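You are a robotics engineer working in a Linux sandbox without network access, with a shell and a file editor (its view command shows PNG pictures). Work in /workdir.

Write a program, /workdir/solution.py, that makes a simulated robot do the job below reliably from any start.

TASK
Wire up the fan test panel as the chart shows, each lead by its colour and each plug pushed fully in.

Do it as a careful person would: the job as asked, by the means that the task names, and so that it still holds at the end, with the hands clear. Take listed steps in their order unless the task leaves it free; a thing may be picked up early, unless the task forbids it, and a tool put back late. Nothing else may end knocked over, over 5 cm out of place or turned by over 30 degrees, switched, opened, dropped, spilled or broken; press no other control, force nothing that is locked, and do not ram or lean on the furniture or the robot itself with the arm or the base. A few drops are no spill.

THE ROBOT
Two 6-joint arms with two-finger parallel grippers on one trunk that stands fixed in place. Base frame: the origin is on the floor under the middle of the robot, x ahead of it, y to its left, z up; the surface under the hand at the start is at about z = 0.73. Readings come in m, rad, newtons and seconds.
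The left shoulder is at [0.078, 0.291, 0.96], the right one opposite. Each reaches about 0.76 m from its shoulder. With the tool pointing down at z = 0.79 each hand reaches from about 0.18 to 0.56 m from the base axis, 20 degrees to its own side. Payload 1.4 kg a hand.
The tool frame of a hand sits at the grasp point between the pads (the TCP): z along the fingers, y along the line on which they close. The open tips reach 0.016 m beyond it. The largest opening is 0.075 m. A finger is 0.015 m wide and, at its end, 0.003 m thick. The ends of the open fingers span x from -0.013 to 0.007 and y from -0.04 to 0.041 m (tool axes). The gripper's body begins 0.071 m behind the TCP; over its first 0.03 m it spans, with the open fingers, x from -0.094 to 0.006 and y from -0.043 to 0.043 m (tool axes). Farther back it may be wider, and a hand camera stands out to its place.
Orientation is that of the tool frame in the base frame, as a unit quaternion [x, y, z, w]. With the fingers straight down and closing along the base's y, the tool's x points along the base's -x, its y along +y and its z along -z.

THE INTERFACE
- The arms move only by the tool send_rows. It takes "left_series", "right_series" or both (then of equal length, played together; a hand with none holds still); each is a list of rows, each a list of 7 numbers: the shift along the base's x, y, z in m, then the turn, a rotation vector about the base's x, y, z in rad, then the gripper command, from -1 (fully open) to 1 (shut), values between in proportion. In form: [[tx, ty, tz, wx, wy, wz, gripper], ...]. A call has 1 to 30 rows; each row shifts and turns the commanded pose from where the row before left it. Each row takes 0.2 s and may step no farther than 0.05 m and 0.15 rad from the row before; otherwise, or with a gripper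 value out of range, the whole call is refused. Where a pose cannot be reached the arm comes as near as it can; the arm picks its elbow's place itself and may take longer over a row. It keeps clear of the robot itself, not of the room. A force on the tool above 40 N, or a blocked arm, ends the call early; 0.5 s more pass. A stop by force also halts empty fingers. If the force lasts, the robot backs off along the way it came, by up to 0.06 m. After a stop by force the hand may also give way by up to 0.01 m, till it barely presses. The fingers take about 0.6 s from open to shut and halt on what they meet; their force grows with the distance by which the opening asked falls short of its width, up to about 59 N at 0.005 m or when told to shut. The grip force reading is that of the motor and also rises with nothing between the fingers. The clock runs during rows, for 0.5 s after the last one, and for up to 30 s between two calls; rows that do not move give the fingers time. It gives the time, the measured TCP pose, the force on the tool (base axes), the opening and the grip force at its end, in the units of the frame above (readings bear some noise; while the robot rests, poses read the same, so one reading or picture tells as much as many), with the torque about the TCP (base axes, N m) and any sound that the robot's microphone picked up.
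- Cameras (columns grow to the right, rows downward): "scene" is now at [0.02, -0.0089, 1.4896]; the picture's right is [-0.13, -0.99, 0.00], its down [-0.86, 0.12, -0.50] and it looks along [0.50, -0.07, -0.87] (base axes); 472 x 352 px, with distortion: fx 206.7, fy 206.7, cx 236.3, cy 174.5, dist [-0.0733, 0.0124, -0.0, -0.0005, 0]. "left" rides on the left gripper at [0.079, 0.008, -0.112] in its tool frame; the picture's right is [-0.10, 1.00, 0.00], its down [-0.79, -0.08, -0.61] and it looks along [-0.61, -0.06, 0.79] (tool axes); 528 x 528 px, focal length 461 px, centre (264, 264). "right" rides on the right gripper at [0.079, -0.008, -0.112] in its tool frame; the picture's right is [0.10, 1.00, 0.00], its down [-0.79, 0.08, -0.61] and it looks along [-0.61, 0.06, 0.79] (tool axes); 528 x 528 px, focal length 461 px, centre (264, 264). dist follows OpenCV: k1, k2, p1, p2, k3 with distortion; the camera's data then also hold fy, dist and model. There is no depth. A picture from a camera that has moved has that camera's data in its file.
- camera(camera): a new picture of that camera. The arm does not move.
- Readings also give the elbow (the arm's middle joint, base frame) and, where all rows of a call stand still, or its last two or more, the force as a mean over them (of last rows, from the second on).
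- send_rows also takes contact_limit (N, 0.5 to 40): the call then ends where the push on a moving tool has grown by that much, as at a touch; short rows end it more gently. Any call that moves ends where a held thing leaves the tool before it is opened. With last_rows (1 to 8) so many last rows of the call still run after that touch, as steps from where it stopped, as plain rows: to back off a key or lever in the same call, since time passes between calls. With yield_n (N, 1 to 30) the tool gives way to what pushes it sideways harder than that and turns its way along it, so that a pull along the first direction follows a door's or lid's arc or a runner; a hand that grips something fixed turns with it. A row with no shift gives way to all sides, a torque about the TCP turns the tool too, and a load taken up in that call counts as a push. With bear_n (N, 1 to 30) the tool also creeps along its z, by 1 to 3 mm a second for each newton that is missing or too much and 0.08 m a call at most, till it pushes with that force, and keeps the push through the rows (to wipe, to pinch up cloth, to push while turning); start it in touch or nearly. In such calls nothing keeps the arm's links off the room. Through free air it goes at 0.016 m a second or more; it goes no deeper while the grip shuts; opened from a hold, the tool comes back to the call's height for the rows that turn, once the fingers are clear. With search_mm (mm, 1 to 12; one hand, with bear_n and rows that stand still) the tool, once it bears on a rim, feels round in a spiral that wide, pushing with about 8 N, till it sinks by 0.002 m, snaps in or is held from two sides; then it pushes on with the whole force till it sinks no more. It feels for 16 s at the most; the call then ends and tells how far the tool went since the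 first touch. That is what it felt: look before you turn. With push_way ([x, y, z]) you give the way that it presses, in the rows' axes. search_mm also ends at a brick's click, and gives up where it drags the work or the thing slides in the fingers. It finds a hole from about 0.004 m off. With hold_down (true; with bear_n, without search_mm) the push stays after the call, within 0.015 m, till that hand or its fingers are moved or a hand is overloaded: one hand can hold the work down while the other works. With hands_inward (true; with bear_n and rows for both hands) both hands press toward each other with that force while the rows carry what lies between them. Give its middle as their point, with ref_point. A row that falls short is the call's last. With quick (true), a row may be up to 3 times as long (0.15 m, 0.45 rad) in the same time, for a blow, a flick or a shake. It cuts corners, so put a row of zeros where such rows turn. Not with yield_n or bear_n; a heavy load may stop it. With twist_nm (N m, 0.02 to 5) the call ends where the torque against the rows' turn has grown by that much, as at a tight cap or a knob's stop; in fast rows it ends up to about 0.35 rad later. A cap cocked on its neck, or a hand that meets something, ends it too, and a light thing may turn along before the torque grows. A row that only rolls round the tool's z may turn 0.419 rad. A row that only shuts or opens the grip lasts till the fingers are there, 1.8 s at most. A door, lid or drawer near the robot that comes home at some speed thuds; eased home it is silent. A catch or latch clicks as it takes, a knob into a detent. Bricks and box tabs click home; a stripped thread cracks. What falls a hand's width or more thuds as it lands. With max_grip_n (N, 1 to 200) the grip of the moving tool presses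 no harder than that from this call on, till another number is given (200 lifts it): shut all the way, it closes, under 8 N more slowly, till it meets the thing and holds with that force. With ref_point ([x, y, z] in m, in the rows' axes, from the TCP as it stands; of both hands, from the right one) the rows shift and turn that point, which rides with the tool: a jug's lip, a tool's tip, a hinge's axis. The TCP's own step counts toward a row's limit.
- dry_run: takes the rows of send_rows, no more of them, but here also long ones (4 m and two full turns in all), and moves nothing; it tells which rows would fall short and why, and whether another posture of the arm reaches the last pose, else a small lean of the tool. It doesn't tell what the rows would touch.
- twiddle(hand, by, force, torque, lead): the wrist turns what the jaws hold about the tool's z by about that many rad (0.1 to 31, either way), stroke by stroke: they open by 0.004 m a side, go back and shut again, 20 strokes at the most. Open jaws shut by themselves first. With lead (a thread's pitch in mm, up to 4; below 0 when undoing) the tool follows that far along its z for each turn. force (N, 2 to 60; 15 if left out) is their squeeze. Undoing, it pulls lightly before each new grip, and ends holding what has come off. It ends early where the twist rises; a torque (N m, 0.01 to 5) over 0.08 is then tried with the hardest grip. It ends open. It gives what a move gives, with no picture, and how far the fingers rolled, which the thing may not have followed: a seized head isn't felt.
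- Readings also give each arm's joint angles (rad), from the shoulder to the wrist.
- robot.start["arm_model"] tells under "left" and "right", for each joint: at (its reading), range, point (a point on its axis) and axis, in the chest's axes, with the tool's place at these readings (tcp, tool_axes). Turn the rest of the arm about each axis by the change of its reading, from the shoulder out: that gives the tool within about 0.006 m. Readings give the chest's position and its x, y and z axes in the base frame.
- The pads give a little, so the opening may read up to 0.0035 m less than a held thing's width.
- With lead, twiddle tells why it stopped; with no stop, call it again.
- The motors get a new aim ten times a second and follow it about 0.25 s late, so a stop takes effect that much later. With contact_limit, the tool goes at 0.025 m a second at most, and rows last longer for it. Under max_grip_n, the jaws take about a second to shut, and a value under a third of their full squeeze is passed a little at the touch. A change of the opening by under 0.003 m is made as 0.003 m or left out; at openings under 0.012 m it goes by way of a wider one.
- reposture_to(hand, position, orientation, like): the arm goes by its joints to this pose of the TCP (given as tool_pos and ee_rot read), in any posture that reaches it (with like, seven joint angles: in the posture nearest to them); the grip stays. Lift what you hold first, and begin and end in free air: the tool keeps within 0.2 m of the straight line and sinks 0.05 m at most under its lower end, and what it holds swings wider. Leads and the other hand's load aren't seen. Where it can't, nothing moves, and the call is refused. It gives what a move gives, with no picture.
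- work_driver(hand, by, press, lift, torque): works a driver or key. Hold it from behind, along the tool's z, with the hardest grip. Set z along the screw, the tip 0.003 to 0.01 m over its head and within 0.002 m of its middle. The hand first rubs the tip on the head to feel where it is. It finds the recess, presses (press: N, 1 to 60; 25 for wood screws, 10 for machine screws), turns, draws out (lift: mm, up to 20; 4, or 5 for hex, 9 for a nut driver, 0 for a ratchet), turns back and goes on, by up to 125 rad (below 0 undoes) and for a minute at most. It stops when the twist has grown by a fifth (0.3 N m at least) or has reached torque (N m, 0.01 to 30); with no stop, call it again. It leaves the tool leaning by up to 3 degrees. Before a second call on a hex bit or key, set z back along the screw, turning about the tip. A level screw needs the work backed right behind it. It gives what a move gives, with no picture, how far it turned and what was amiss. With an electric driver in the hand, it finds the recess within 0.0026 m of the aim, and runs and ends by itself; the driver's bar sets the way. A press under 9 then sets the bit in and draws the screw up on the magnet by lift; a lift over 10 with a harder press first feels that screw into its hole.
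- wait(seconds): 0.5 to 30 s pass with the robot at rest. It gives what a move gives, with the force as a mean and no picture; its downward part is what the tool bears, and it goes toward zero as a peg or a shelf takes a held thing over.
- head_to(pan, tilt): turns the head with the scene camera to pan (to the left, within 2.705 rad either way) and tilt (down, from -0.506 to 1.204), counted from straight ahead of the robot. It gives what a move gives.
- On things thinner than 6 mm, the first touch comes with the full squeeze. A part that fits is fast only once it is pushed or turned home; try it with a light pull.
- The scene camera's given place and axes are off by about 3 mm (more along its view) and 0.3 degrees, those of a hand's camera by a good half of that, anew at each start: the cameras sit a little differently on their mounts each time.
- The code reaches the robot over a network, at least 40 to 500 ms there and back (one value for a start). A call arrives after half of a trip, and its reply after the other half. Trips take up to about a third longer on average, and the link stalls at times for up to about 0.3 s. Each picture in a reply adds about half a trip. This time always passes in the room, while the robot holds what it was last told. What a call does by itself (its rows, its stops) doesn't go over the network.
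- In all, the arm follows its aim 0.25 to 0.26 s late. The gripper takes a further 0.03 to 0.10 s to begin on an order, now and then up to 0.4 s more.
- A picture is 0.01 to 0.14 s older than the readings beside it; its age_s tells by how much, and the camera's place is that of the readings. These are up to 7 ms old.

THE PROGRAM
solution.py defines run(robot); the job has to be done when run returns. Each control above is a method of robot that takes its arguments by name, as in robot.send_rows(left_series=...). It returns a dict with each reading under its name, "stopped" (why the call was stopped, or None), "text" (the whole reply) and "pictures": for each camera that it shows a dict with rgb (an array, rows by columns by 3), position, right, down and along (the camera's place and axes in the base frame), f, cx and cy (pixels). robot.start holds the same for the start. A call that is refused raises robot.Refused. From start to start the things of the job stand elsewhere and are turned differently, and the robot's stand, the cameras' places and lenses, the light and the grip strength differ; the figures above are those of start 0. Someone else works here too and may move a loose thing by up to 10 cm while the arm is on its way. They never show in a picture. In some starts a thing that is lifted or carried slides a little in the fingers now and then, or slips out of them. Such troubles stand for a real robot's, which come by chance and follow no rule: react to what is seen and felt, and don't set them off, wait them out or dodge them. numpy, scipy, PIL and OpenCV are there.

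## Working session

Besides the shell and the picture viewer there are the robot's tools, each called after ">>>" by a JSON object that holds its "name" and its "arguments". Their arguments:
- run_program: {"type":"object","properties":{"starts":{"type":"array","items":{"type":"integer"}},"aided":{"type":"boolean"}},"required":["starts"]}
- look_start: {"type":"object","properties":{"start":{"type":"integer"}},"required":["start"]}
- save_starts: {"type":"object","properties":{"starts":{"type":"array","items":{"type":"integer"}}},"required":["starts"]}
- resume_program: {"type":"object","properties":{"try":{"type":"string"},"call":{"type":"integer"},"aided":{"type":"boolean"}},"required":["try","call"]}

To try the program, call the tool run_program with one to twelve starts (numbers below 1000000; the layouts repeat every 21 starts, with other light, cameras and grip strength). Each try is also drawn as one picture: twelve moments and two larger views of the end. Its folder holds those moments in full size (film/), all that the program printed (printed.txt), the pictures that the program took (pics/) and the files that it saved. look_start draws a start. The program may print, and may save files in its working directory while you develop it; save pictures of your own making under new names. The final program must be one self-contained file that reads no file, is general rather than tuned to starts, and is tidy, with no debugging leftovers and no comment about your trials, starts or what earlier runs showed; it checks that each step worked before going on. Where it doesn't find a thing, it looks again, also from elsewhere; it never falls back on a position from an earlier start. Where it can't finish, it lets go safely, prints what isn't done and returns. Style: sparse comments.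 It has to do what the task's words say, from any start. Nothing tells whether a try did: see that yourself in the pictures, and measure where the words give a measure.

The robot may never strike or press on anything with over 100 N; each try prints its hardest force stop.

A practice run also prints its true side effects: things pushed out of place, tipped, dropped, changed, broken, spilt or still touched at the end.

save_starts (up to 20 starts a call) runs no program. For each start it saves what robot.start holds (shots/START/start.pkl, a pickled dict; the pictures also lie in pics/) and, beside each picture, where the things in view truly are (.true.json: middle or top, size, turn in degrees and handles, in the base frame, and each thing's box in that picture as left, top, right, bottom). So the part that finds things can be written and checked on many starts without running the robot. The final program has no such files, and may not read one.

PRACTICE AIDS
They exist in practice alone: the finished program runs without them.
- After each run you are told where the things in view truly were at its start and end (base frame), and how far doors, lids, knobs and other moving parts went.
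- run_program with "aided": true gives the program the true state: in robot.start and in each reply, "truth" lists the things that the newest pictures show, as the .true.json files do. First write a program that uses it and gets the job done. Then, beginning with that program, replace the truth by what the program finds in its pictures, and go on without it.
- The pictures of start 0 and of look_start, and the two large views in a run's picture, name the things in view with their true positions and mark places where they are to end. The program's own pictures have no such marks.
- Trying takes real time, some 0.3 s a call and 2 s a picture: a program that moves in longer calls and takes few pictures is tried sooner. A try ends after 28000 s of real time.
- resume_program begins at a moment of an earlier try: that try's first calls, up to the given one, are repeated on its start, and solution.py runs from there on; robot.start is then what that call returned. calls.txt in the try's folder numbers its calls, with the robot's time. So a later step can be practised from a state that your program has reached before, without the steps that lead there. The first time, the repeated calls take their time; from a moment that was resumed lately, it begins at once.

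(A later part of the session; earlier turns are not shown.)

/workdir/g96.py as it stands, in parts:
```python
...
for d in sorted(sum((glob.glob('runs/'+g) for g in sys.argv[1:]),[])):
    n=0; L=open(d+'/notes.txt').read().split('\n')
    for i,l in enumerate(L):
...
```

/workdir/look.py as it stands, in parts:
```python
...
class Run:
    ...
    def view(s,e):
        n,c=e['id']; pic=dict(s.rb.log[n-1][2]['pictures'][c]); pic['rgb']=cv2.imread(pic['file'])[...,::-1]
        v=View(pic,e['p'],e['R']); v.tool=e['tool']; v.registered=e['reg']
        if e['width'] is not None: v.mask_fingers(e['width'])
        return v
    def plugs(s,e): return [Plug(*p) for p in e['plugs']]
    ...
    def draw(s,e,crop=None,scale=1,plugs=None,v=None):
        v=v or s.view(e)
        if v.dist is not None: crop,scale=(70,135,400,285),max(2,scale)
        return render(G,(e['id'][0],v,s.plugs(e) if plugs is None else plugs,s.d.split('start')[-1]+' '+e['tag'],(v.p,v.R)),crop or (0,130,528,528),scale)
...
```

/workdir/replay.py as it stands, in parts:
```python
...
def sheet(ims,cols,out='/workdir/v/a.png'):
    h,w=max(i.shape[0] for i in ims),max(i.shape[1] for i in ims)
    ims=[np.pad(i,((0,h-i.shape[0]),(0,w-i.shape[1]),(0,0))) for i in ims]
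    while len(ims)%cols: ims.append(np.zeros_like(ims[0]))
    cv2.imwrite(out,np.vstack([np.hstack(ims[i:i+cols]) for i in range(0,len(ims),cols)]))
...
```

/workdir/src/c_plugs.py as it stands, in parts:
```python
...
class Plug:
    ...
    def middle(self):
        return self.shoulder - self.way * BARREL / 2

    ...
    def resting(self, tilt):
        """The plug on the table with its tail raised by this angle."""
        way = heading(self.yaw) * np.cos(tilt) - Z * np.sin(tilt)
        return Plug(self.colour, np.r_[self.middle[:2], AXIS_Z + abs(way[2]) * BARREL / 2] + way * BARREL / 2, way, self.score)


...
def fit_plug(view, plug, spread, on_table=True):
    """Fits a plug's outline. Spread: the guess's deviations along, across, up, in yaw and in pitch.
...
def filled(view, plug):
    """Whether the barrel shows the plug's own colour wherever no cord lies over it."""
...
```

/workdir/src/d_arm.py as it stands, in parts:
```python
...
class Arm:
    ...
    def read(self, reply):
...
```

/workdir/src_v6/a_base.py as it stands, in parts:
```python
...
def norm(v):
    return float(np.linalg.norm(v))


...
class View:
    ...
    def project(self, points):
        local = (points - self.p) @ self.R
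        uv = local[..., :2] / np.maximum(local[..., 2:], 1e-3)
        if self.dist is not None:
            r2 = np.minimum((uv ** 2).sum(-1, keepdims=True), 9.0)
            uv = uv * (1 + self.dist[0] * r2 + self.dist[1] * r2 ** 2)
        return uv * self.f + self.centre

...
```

View /workdir/v/a.png

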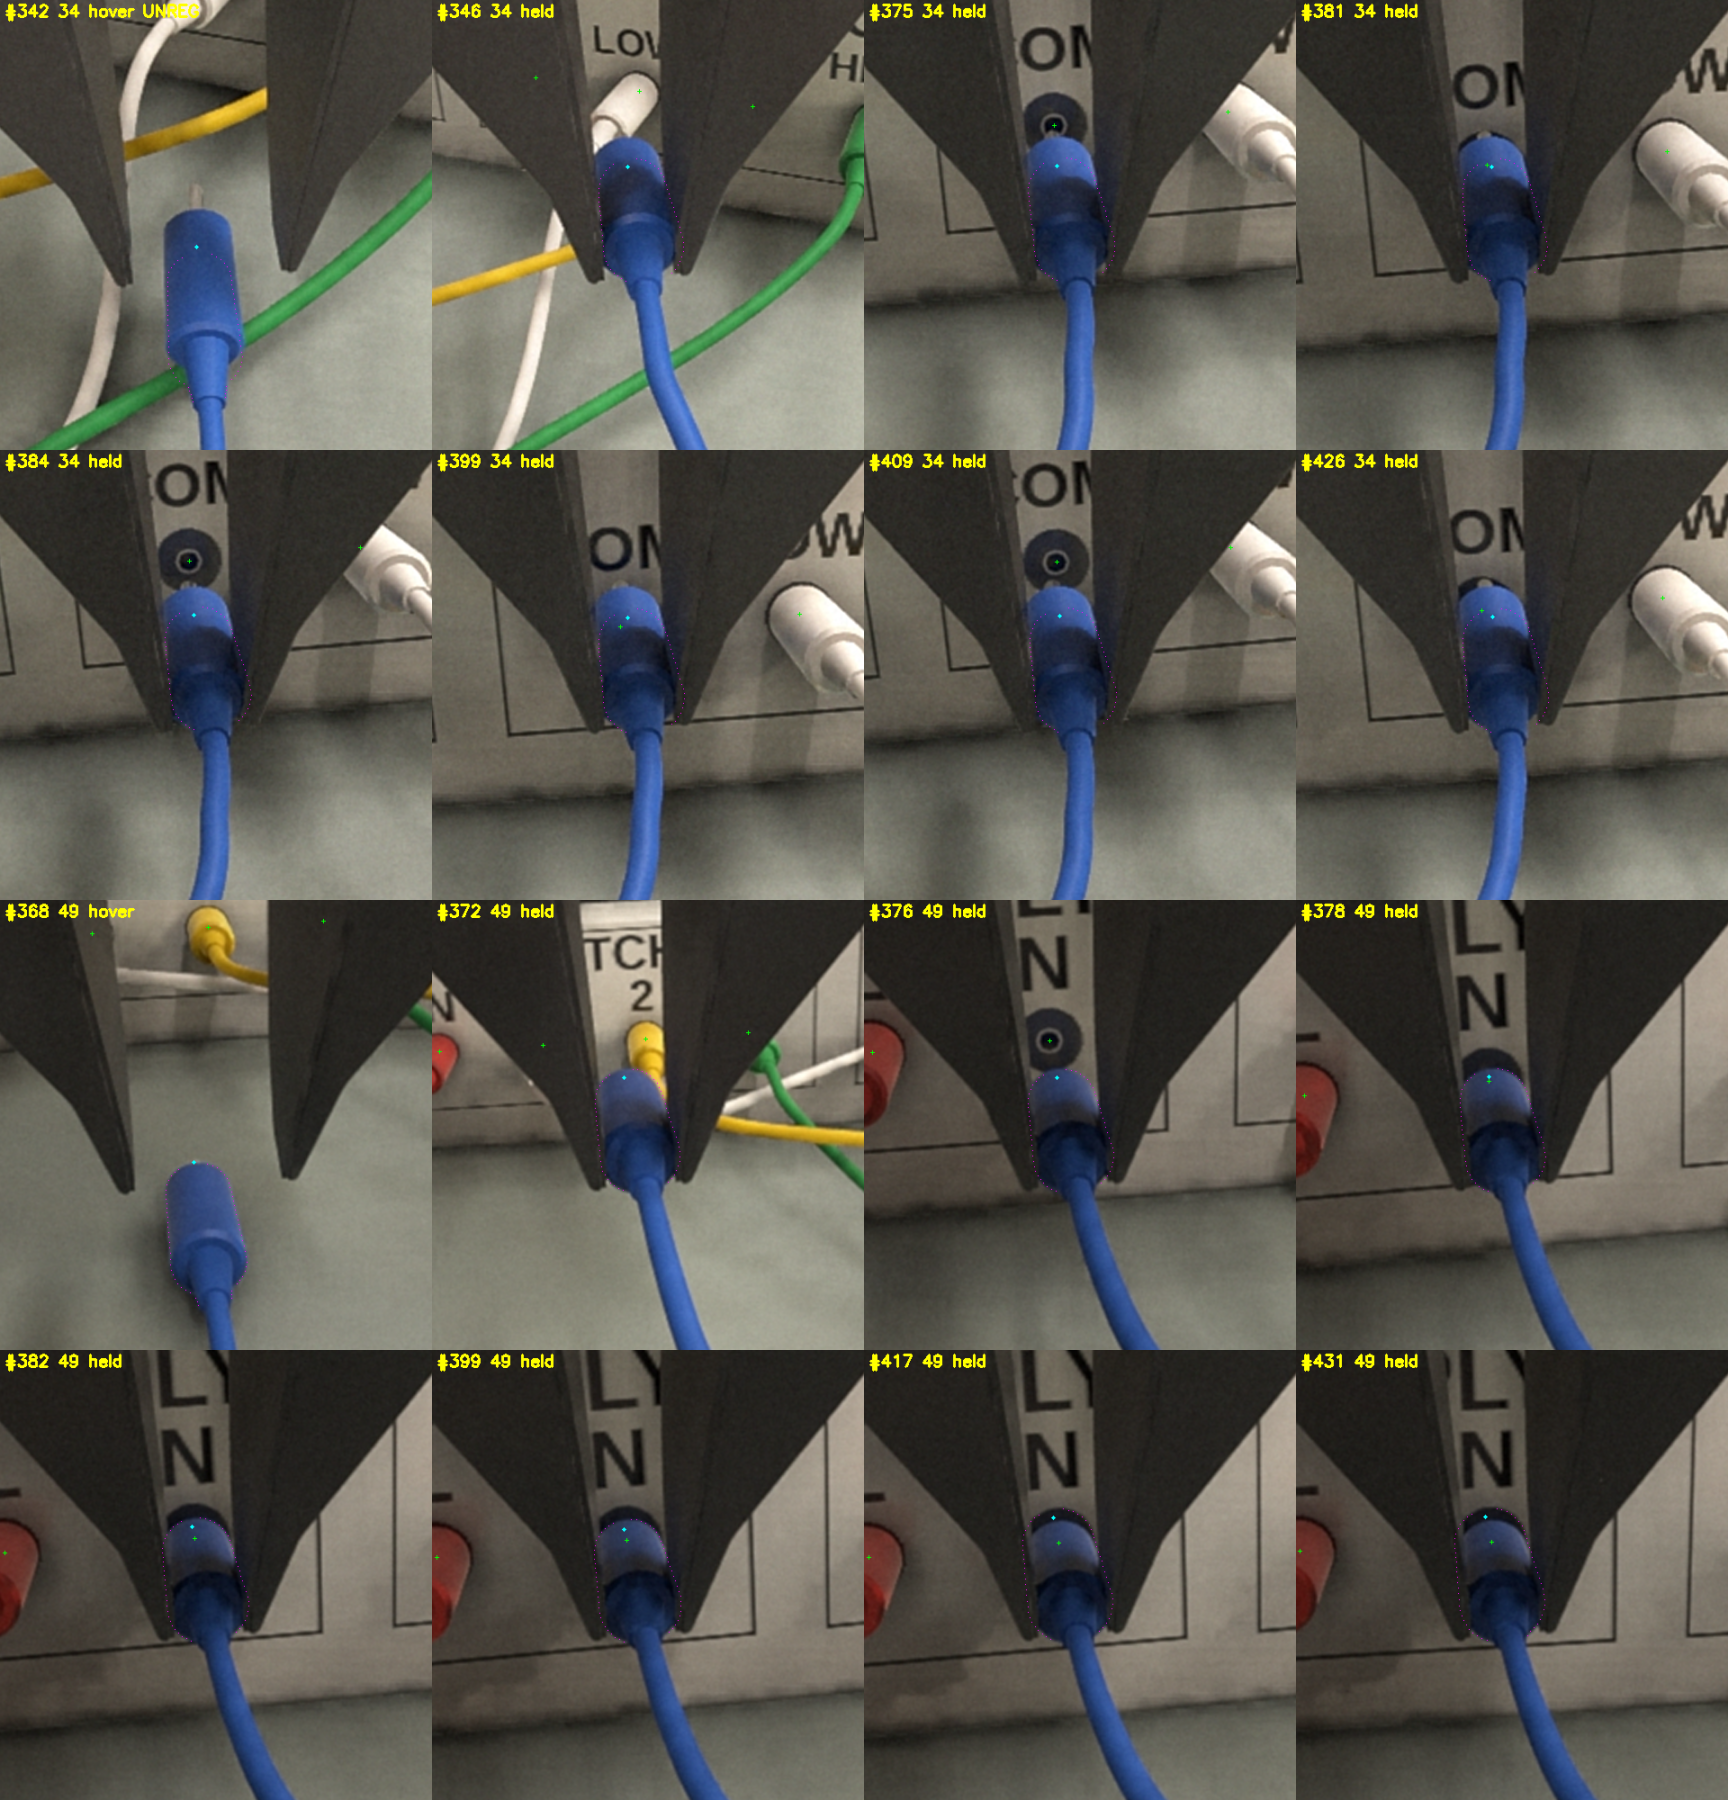

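```bash
cd /workdir && python3 - <<'E'
import glob,re,numpy as np
xs=[];F=[]
for d in sorted(glob.glob('runs/02[45]_*')):
    n=0;first=True;prev='';tries=0
    for l in open(d+'/notes.txt'):
        w=l.split()
        if not w: continue
        if w[0][0]=='#': n=int(w[0][1:]); continue
        if w[0]=='PLAN': first=True;tries=0
        if w[0]=='test': first=True;tries+=1
        if w[0]=='steer' and first: xs.append((float(l.split('[')[1].split()[0]),d[5:],n,tries)); first=False
        if prev in('steer','slide') and len(w)>2 and w[1]=='at':
            p,lag,f=(np.array(x.split(),float) for x in re.findall(r'\[([^\]]*)\]',l)[:3]); F.append((round(np.linalg.norm(f)),round(abs(lag[1])),d[5:],n))
        prev=w[0]
print(len(xs),np.percentile([x[0] for x in xs],[1,50,90,99])); print(sorted(xs)[-12:])
print(len(F),np.percentile([x[0] for x in F],[50,90,97]),np.percentile([x[1] for x in F],[50,90,97])); print([x for x in sorted(F) if x[2]!='025_start49'][-14:])
E
cat > g101.py <<'E'
from look import *
def refit2(view, plug):
    fits = []
    for tilt, lift in ((0.0,0), (0.15,0), (0.3,0), (0.42,0), (0.0,0.004), (0.0,0.009)):
        spread = [0.003 if view.registered else 0.005, 0.004, 0.0015 if lift else 0.0007, 0.1, 0.04 if tilt or lift else 0.02]
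        g=plug.resting(tilt); g.shoulder=g.shoulder+Z*lift
        fit = fit_plug(view, g, spread, False)
        if fit and (fit.score > 0.7 or fit.score > 0.45 and filled(view, fit)):
            fit.lift=lift; fits.append(fit)
            if fit.score > 0.93:
                break
    return max(fits, key=lambda fit: fit.score - 0.3 * fit.tilt - 0.08*bool(fit.lift), default=None)
ims=[];n=0
for d in sorted(sum((glob.glob('runs/'+g) for g in sys.argv[1:]),[])):
    r=Run(d[5:]); last=[]; guess=None; notes=open(r.d+'/notes.txt').read().split('\n'); m=0; plans={}
    for l in notes:
        w=l.split()
        if w and w[0][0]=='#': m=int(w[0][1:])
        if w and w[0]=='PLAN': plans[m]=np.array(l.split('[')[1].split(']')[0].split(),float)/1000
    for e in r.shown:
        if e['tag'].startswith('lying') and e['id'][0] in plans and e['plugs']: guess=min(r.plugs(e),key=lambda q:norm(q.shoulder-plans[e['id'][0]]))
        if e['tag']=='hover':
            pl=(r.plugs(e) or [None])[0]; n+=1
            if pl is None or pl.score<0.93 or pl.tilt>0.06:
                v=r.view(e); f=refit2(v,guess)
                if f and f.lift:
                    u=np.clip((527-v.project(f.middle)).astype(int),60,468); pair=[]
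                    for q in (pl,f):
                        im=r.draw(e,(u[0]-45,u[1]-55,u[0]+45,u[1]+55),2,[q] if q else [],v); im[:22]=0
                        if q: cv2.putText(im,'%s#%d %.0f %.2f z%.0f'%(d.split('start')[1],e['id'][0],np.degrees(q.tilt),q.score,q.middle[2]*1000),(1,14),0,0.45,(0,255,255),1)
                        pair.append(im)
                    ims.append(np.hstack(pair))
            guess=pl or guess
sheet(ims[:30],5); print(len(ims),n)
E
time python3 g101.py '024_*' '025_*'
```

```text
386 [-13.908   -8.7     -6.92     2.8515]
[(-5.2, '025_start49', 522, 0), (-4.7, '025_start26', 442, 0), (-3.64, '024_start22', 297, 0), (-0.56, '025_start49', 417, 4), (2.06, '024_start40', 300, 4), (2.25, '025_start49', 402, 3), (2.6, '024_start40', 331, 5), (2.7, '024_start40', 285, 3), (3.71, '025_start49', 393, 2), (3.84, '024_start40', 276, 2), (4.31, '024_start40', 270, 1), (4.87, '025_start49', 382, 1)]
2639 [ 4.  8. 11.] [14. 23. 30.]
[(14, 25, '024_start39', 44), (15, 16, '025_start36', 182), (15, 68, '024_start40', 338), (16, 55, '024_start40', 334), (16, 68, '024_start40', 325), (16, 71, '024_start40', 339), (16, 74, '024_start40', 340), (16, 78, '024_start40', 341), (17, 25, '024_start21', 380), (17, 72, '024_start40', 326), (18, 83, '024_start40', 343), (19, 76, '024_start40', 328), (21, 73, '024_start40', 327), (21, 79, '024_start40', 342)]
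26 441
real	1m29.614s
user	1m18.093s
sys	0m3.181s
```

```bash
cd /workdir && ls && wc -l src/*.py && cat build.py && cat ed.py
```

```text
back.pkl
build.py
cal.pkl
det.pkl
ed.py
ends.py
g1.py
g10.py
g100.py
g101.py
g11.py
g12.py
g13.py
g14.py
g15.py
g16.py
g17.py
g18.py
g19.py
g2.py
g20.py
g21.py
g22.py
g23.py
g24.py
g25.py
g26.py
g27.py
g28.py
g29.py
g3.py
g30.py
g31.py
g32.py
g33.py
g34.py
g35.py
g36.py
g37.py
g38.py
g39.py
g4.py
g40.py
g41.py
g42.py
g43.py
g44.py
g45.py
g46.py
g47.py
g48.py
g49.py
g5.py
g50.py
g51.py
g52.py
g53.py
g54.py
g55.py
g56.py
g57.py
g58.py
g59.py
g6.py
g60.py
g61.py
g62.py
g63.py
g64.py
g65.py
g66.py
g67.py
g68.py
g69.py
g7.py
g70.py
g71.py
g72.py
g73.py
g74.py
g75.py
g76.py
g77.py
g78.py
g79.py
g8.py
g80.py
g81.py
g82.py
g83.py
g84.py
g85.py
g86.py
g87.py
g88.py
g88b.py
g89.py
g9.py
g90.py
g91.py
g92.py
g93.py
g94.py
g95.py
g96.py
g97.py
g98.py
g99.py
harness.py
kin.py
lags.pkl
look.py
mkresume.py
mont.py
o32.txt
obs.pkl
pan.py
pics
plugobs.pkl
r1.py
r2.py
r3.py
replay.py
reshow.py
runs
seg.sh
shots
sm.sh
solution.py
src
src_v1
src_v2
src_v3
src_v4
src_v5
src_v6
start0
summ.py
t1.py
timeline.py
truthlib.py
undefined.py
v
x1.py
x10.py
x2.py
x3.py
x4.py
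x5.py
x6.py
x7.py
x8.py
x9.py
  309 src/a_base.py
  268 src/b_panel.py
  335 src/c_plugs.py
  273 src/d_arm.py
  780 src/e_task.py
 1965 total
import sys,glob,re
def source(extra=()):
    return '\n\n'.join(open(f).read().strip('\n')+'\n' for f in sorted(glob.glob('/workdir/src/*.py'))+list(extra))
if __name__=='__main__':
    if sys.argv[1:]==['final']:
        s=''.join(l for l in source().splitlines(True) if not re.match(r'\s*(note|show)\(',l) and not l.rstrip().endswith('# dev'))
    else:
        s=source(sys.argv[1:])+open('/workdir/harness.py').read()
    compile(s,'solution.py','exec'); open('/workdir/solution.py','w').write(s); print(len(s.splitlines()),'lines')
class Ed:
    def __init__(s,p): s.p='/workdir/src/'+p; s.s=open(s.p).read()
    def rep(s,a,b,cnt=1):
        assert s.s.count(a)==cnt,(s.s.count(a),a); s.s=s.s.replace(a,b)
    def block(s,start,end,new):
        i=s.s.index(start); j=s.s.index(end,i); s.s=s.s[:i]+new+s.s[j:]
    def save(s): open(s.p,'w').write(s.s)
```

```bash
cd /workdir && cat src/d_arm.py
```

```text
DETOURS = (0, 0), (0.03, 0.02), (0.05, 0.05), (0, 0.08), (0.05, 0.12), (-0.04, 0.02), (-0.08, 0.02)


class Setback(Exception):
    """A step did not work; the hand lets go safely and the plug is tried anew."""


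class Caught(Setback):
    """The carried lead hangs on something."""


def hand_points(p, R, width):
    """Points on the fingers, the gripper's body and its camera."""
    edge = np.linspace(FINGER, np.roll(FINGER, 1, 0), 6, endpoint=False).reshape(-1, 3) + Y * width / 2
    body = mesh((-0.094, -0.044, 0.006), (-0.043, 0, 0.043), (-0.071, -0.11)).reshape(-1, 3)
    camera = mesh((0.06, 0.1), (-0.03, 0.03), (-0.135, -0.1)).reshape(-1, 3)
    return p + np.r_[edge, edge * [1, -1, 1], body, camera] @ R.T


def clearance(pose, width, boxes):
    points, boxes = hand_points(*pose, width)[:, None], np.array(boxes)
    outside = np.maximum(boxes[:, 0] - points, points - boxes[:, 1])
    return float((np.linalg.norm(np.maximum(outside, 0), axis=2) + np.minimum(outside.max(2), 0)).min())


def between(a, b, count):
    spin = rotvec(b[1] @ a[1].T)
    return [(a[0] + t * (b[0] - a[0]), turn(t * spin) @ a[1]) for t in np.linspace(0, 1, count + 1)[1:]]


class Arm:
    """One arm, steered by where its tool truly is in the panel's frame.

    aim is what the joints are told, q what they read, push the part of the aim that makes force.
    """

    def __init__(self, robot, side, chain, calibration):
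        self.robot, self.side, self.chain, self.calibration = robot, side, chain, calibration
        self.sign = 1 if side == 'left' else -1
        self.mount = np.array(MOUNT[side][0]), turn(MOUNT[side][1])
        self.play, self.swing = 0.0, chain.at[0]
        self.read(robot.start)
        self.aim, self.push, self.grip = self.q, np.zeros(6), GAP
        self.held = self.grasped = None
        self.parked = False

    def read(self, reply):
        q = np.array(reply[self.side + '_joint angles'])[JOINTS]
        tcp, _, jac, _ = self.chain.forward(q)
        error = np.array(reply[self.side + '_tool_pos']) - tcp
        self.q = q + jac[:3].T @ np.linalg.solve(jac[:3] @ jac[:3].T + 0.02 * np.eye(3), error)
        self.width = reply[self.side + '_gripper_width']
        self.force = np.array(reply[self.side + '_force'])
        self.play, self.swing = self.play_at(self.q), self.q[0]

    def play_at(self, q):
        return float(np.clip(self.play - (q[0] - self.swing) / PLAY, -1, 1))

    @property
    def lag(self):
        return self.aim - self.push - self.q

    def stiction(self, q):
        return np.maximum(STICTION, 0.0016 * abs(self.chain.load(q)))

    @property
    def slack(self):
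        return np.array([self.play, np.clip(self.lag[1] / STICTION[1], -1, 1)])

    @property
    def pose(self):
        return self.calibration.pose(self.side, self.q, self.slack)

    def solve(self, p, R, margin=0.05):
        """Joint readings for a true pose; None if it is out of reach."""
        out = self.calibration.to_base(p, R)[0] - self.chain.points[0]
        seed = np.array([-np.arctan2(out[1], out[0]), 0.6, 1.3, 0.3, 1.57, 0.0])
        q = self.calibration.joints(self.side, p, R, seed, np.zeros(2))
        if q is None or (q < self.chain.range[:, 0] + margin).any() or (q > self.chain.range[:, 1] - margin).any():
            return None
        tcp, tool = self.chain.forward(q)[:2]
        camera = tcp + tool @ CAMERA_BACK
        over_stand = camera[2] > 0.93 and norm((camera - self.chain.points[0])[:2]) > 0.125 + margin / 10
        return q if q[2] > 0.2 + 2 * margin and (over_stand or camera[0] > STAND_X + margin / 10) else None

    def lead(self, p, R, before):
        """Readings and the aim that bring the tool to rest at a pose, leading each joint by its stiction."""
        q = self.solve(p, R, margin=0.0)
        if q is not None:
            way = np.tanh((q - before) / 0.004)
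            q = self.calibration.joints(self.side, p, R, q, np.array([self.play_at(q), way[1]]))
        if q is None:
            raise Setback('a pose is out of reach')
        return q, q + self.stiction(q) * way

    def rows_to(self, aim, grip=None, step=0.045):
        (p0, R0), (p1, R1) = self.chain.forward(self.aim)[:2], self.chain.forward(aim)[:2]
        shift, spin = p1 - p0, rotvec(R1 @ R0.T)
        count = int(np.ceil(max(1, norm(shift) / step, norm(spin) / 0.14)))
        self.aim, self.grip, self.parked = aim, self.grip if grip is None else grip, False
        return [[*(shift / count).tolist(), *(spin / count).tolist(), 1 - 2 * self.grip / GAP] for _ in range(count)]

    def still(self, count):
        return [[0.0] * 6 + [1 - 2 * self.grip / GAP] for _ in range(count)]

    def rows(self, *poses, grip=None, step=0.045):
        aims, q = [], self.q
        for pose in poses:
            self.play, self.swing = self.play_at(q), q[0]
            q, aim = self.lead(*pose, q)
            aims.append(aim)
        self.push = np.zeros(6)
        return [row for aim in aims for row in self.rows_to(aim, grip, step)]

    def resync(self):
        """After a stop or a shortfall the aim is unknown, so it is set to where the arm is."""
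        self.aim, self.push = self.q, np.zeros(6)
        p, R = self.chain.forward(self.q)[:2]
        try:
            self.read(self.robot.reposture_to(hand=self.side, position=p.tolist(), like=np.insert(self.q, 2, 0).tolist(),
                                              orientation=Rotation.from_matrix(R).as_quat().tolist()))
        except self.robot.Refused:
            pass

    def take_in(self, reply):
        """Gives what went wrong in a call, if anything."""
        self.read(reply)
        trouble = reply['stopped'] or ('the arm fell short' if 'out of reach' in reply['text'] else None)
        if trouble:
            note('TROUBLE', trouble, [line for line in reply['text'].split('\n') if 'out of reach' in line])
            self.resync()
        return trouble

    def send(self, rows):
        """Gives what went wrong, if anything, and what was heard."""
        heard = ''
        for k in range(0, len(rows), 30):
            reply = self.robot.send_rows(**{self.side + '_series': rows[k:k + 30]})
            heard += str(reply.get('heard', ''))
            trouble = self.take_in(reply)
            if trouble:
                break
        note('     ', self.side, 'at', self.pose[0] * 1000, 'lag', self.lag * 1000, 'F', self.force, 'w', self.width * 1000, heard)
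        return trouble, heard

    def move(self, *poses, grip=None, step=0.045, settle=0):
        trouble, _ = self.send(self.rows(*poses, grip=grip, step=step) + self.still(settle))
        if trouble:
            raise Setback(trouble)

    def reach(self, *poses, step=0.045):
        """Like move, but makes up for what the soft joints leave over at the last pose."""
        self.move(*poses, step=step)
        for _ in range(2):
            note('reached', (self.pose[0] - poses[-1][0]) * 1000)
            if norm(self.pose[0] - poses[-1][0]) > 0.003:
                self.move(poses[-1])

    def haul(self, *poses, film=None):
        """Like move, but in stages, and back to where it began if the lead in the hand comes taut."""
        way, done = [self.pose], 1
        for pose in poses:
            way += between(way[-1], pose, 1 + int(norm(pose[0] - way[-1][0]) / 0.1))
        for k in range(1, len(way)):
            if k == len(way) - 1 or norm(way[k + 1][0] - way[done - 1][0]) > 0.1:
                self.move(*way[done:k + 1], step=0.03)
                done = k + 1
                film and film()  # dev
                if abs(self.lag[3:5]).max() > 0.09 or norm(self.force) > 15:
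                    self.move(*way[k - 1::-1], step=0.03)
                    raise Caught('the lead is caught')

    def reaches(self, *poses, margin=0.08):
        return all(self.solve(*pose, margin=margin) is not None for pose in poses)

    def set_grip(self, grip):
        self.grip = grip
        self.send(self.still(1))

    def ways(self, start, goal):
        """Ways to the goal: straight, by raised or drawn-back corners, and at last along the joints' own arcs."""
        shoulder = self.calibration.to_panel(self.chain.points[0], np.eye(3))[0]
        for curved, inward, (back, up) in itertools.product((False, True), (0, 0.05), DETOURS):
            ends = [(p + [-back, inward * np.sign(shoulder[1] - p[1]), up], R) if up else (p, R) for p, R in (start, goal)]
            if not curved:
                yield ends * bool(up) + [goal]
            elif self.reaches(*ends, margin=0.0):
                arc = np.linspace(*(self.solve(*end, margin=0.0) for end in ends), 6)
                yield [self.calibration.pose(self.side, q, np.zeros(2)) for q in arc] + [goal]

    def route(self, goal, boxes, start=None):
        """Poses that lead to the goal and keep the hand off the boxes."""
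        start, width = start or self.pose, max(self.width, self.grip)
        least = min(0.012, clearance(start, width, boxes), clearance(goal, width, boxes)) - 0.002
        for poses in self.ways(start, goal):
            path = [pose for a, b in zip([start] + poses, poses) for pose in between(a, b, 2 + int(norm(a[0] - b[0]) / 0.02))]
            if all(clearance(pose, width, boxes) > least for pose in path) and self.reaches(*poses, *path[2::3], margin=0.0):
                return poses
        raise Setback('no free way for the hand')

    @property
    def tip(self):
        """Where the held plug's pin ends."""
        p, R = self.pose
        return p + R @ self.held.tip

    def tip_jacobian(self):
        _, R, jac, _ = self.chain.forward(self.q)
        return turn(-Z * self.calibration.x[3]) @ (jac[:3] + np.cross(jac[3:].T, R @ self.held.tip).T)

    def loaded(self, base, ahead, aside=0.0, up=0.0):
        """Rows that make the pin bear with this force, by winding up the soft joints from the base."""
        self.push = np.array([ahead, aside, up]) @ self.tip_jacobian() / STIFFNESS
        return self.rows_to(base + self.push)

    def press(self, force):
        if self.send(self.loaded(self.aim - self.push, force) + self.still(1))[0]:
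            raise Setback('stopped in front of the socket')

    def nudge(self, changes):
        """Turns single joints a little, allowing for their stiction."""
        aim, stiction = self.aim.copy(), self.stiction(self.q)
        for j, change in changes.items():
            way = np.sign(change)
            aim[j] = self.q[j] + self.push[j] + change + way * max(0.7 * stiction[j], way * self.lag[j])
        if self.send(self.rows_to(aim))[0]:
            raise Setback('stopped in front of the socket')

    def steer(self, goal):
        """In free air, aims the pin so that a press, which bends the wrist, takes it to the goal."""
        joints, tolerance = [4, 1], np.array([0.0006, 0.002])
        for _ in range(4):
            jac, tip = self.tip_jacobian(), self.tip
            bend = jac[:, 3:5] @ jac[0, 3:5]
            slope = bend[1:] / bend[0]
            error = (goal - tip)[1:] + slope * tip[0]
            note('steer', (tip - goal) * 1000, 'error', error * 1000)
            if (abs(error) < tolerance).all():
                return
            changes = np.linalg.solve(jac[1:, joints] - np.outer(slope, jac[0, joints]), error)
            self.nudge({j: change for j, change, off in zip(joints, changes, abs(error) >= tolerance) if off})

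    def slide(self, height):
        """Draws the touching pin up or down the face till it is at that height or sinks in."""
        start = self.tip
        way = np.sign(height - start[2])
        for _ in range(6):
            note('slide', self.tip[0] * 1000, (self.tip[2] - height) * 1000)
            if way * (height - self.tip[2]) < 0.001 or self.tip[0] > start[0] + 0.0015:
                return
            self.nudge({1: way * 0.002 / self.tip_jacobian()[2, 1]})

    def shoot(self):
        picture = self.robot.camera(camera=self.side)['pictures'][self.side]
        read = View(picture)
        R = Rotation.from_matrix(read.R @ turn(MOUNT[self.side][1]).T).as_matrix()
        q = self.chain.inverse(read.p - R @ MOUNT[self.side][0], R, self.q)
        self.q = self.q if q is None else q
        return picture, self.width, self.q, self.slack

    def look(self, lettering, shot=None):
        """A view from the hand; the panel in it corrects the calibration."""
        picture, width, q, slack = shot or self.shoot()
        prior = self.calibration.expect(self.side, q, slack)
        p, R = self.calibration.pose(self.side, q, slack)
        view = View(picture, p + R @ self.mount[0], R @ self.mount[1])
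        view.tool = p, R
        view.mask_fingers(width)
        result = register(view, prior, lettering)
        if result:
            self.calibration.update(*result)
        note(self.side, 'look', result and np.r_[result[0][:3] * 1000, np.degrees(result[0][3:])], 'at', view.tool[0] * 1000)
        return view
```

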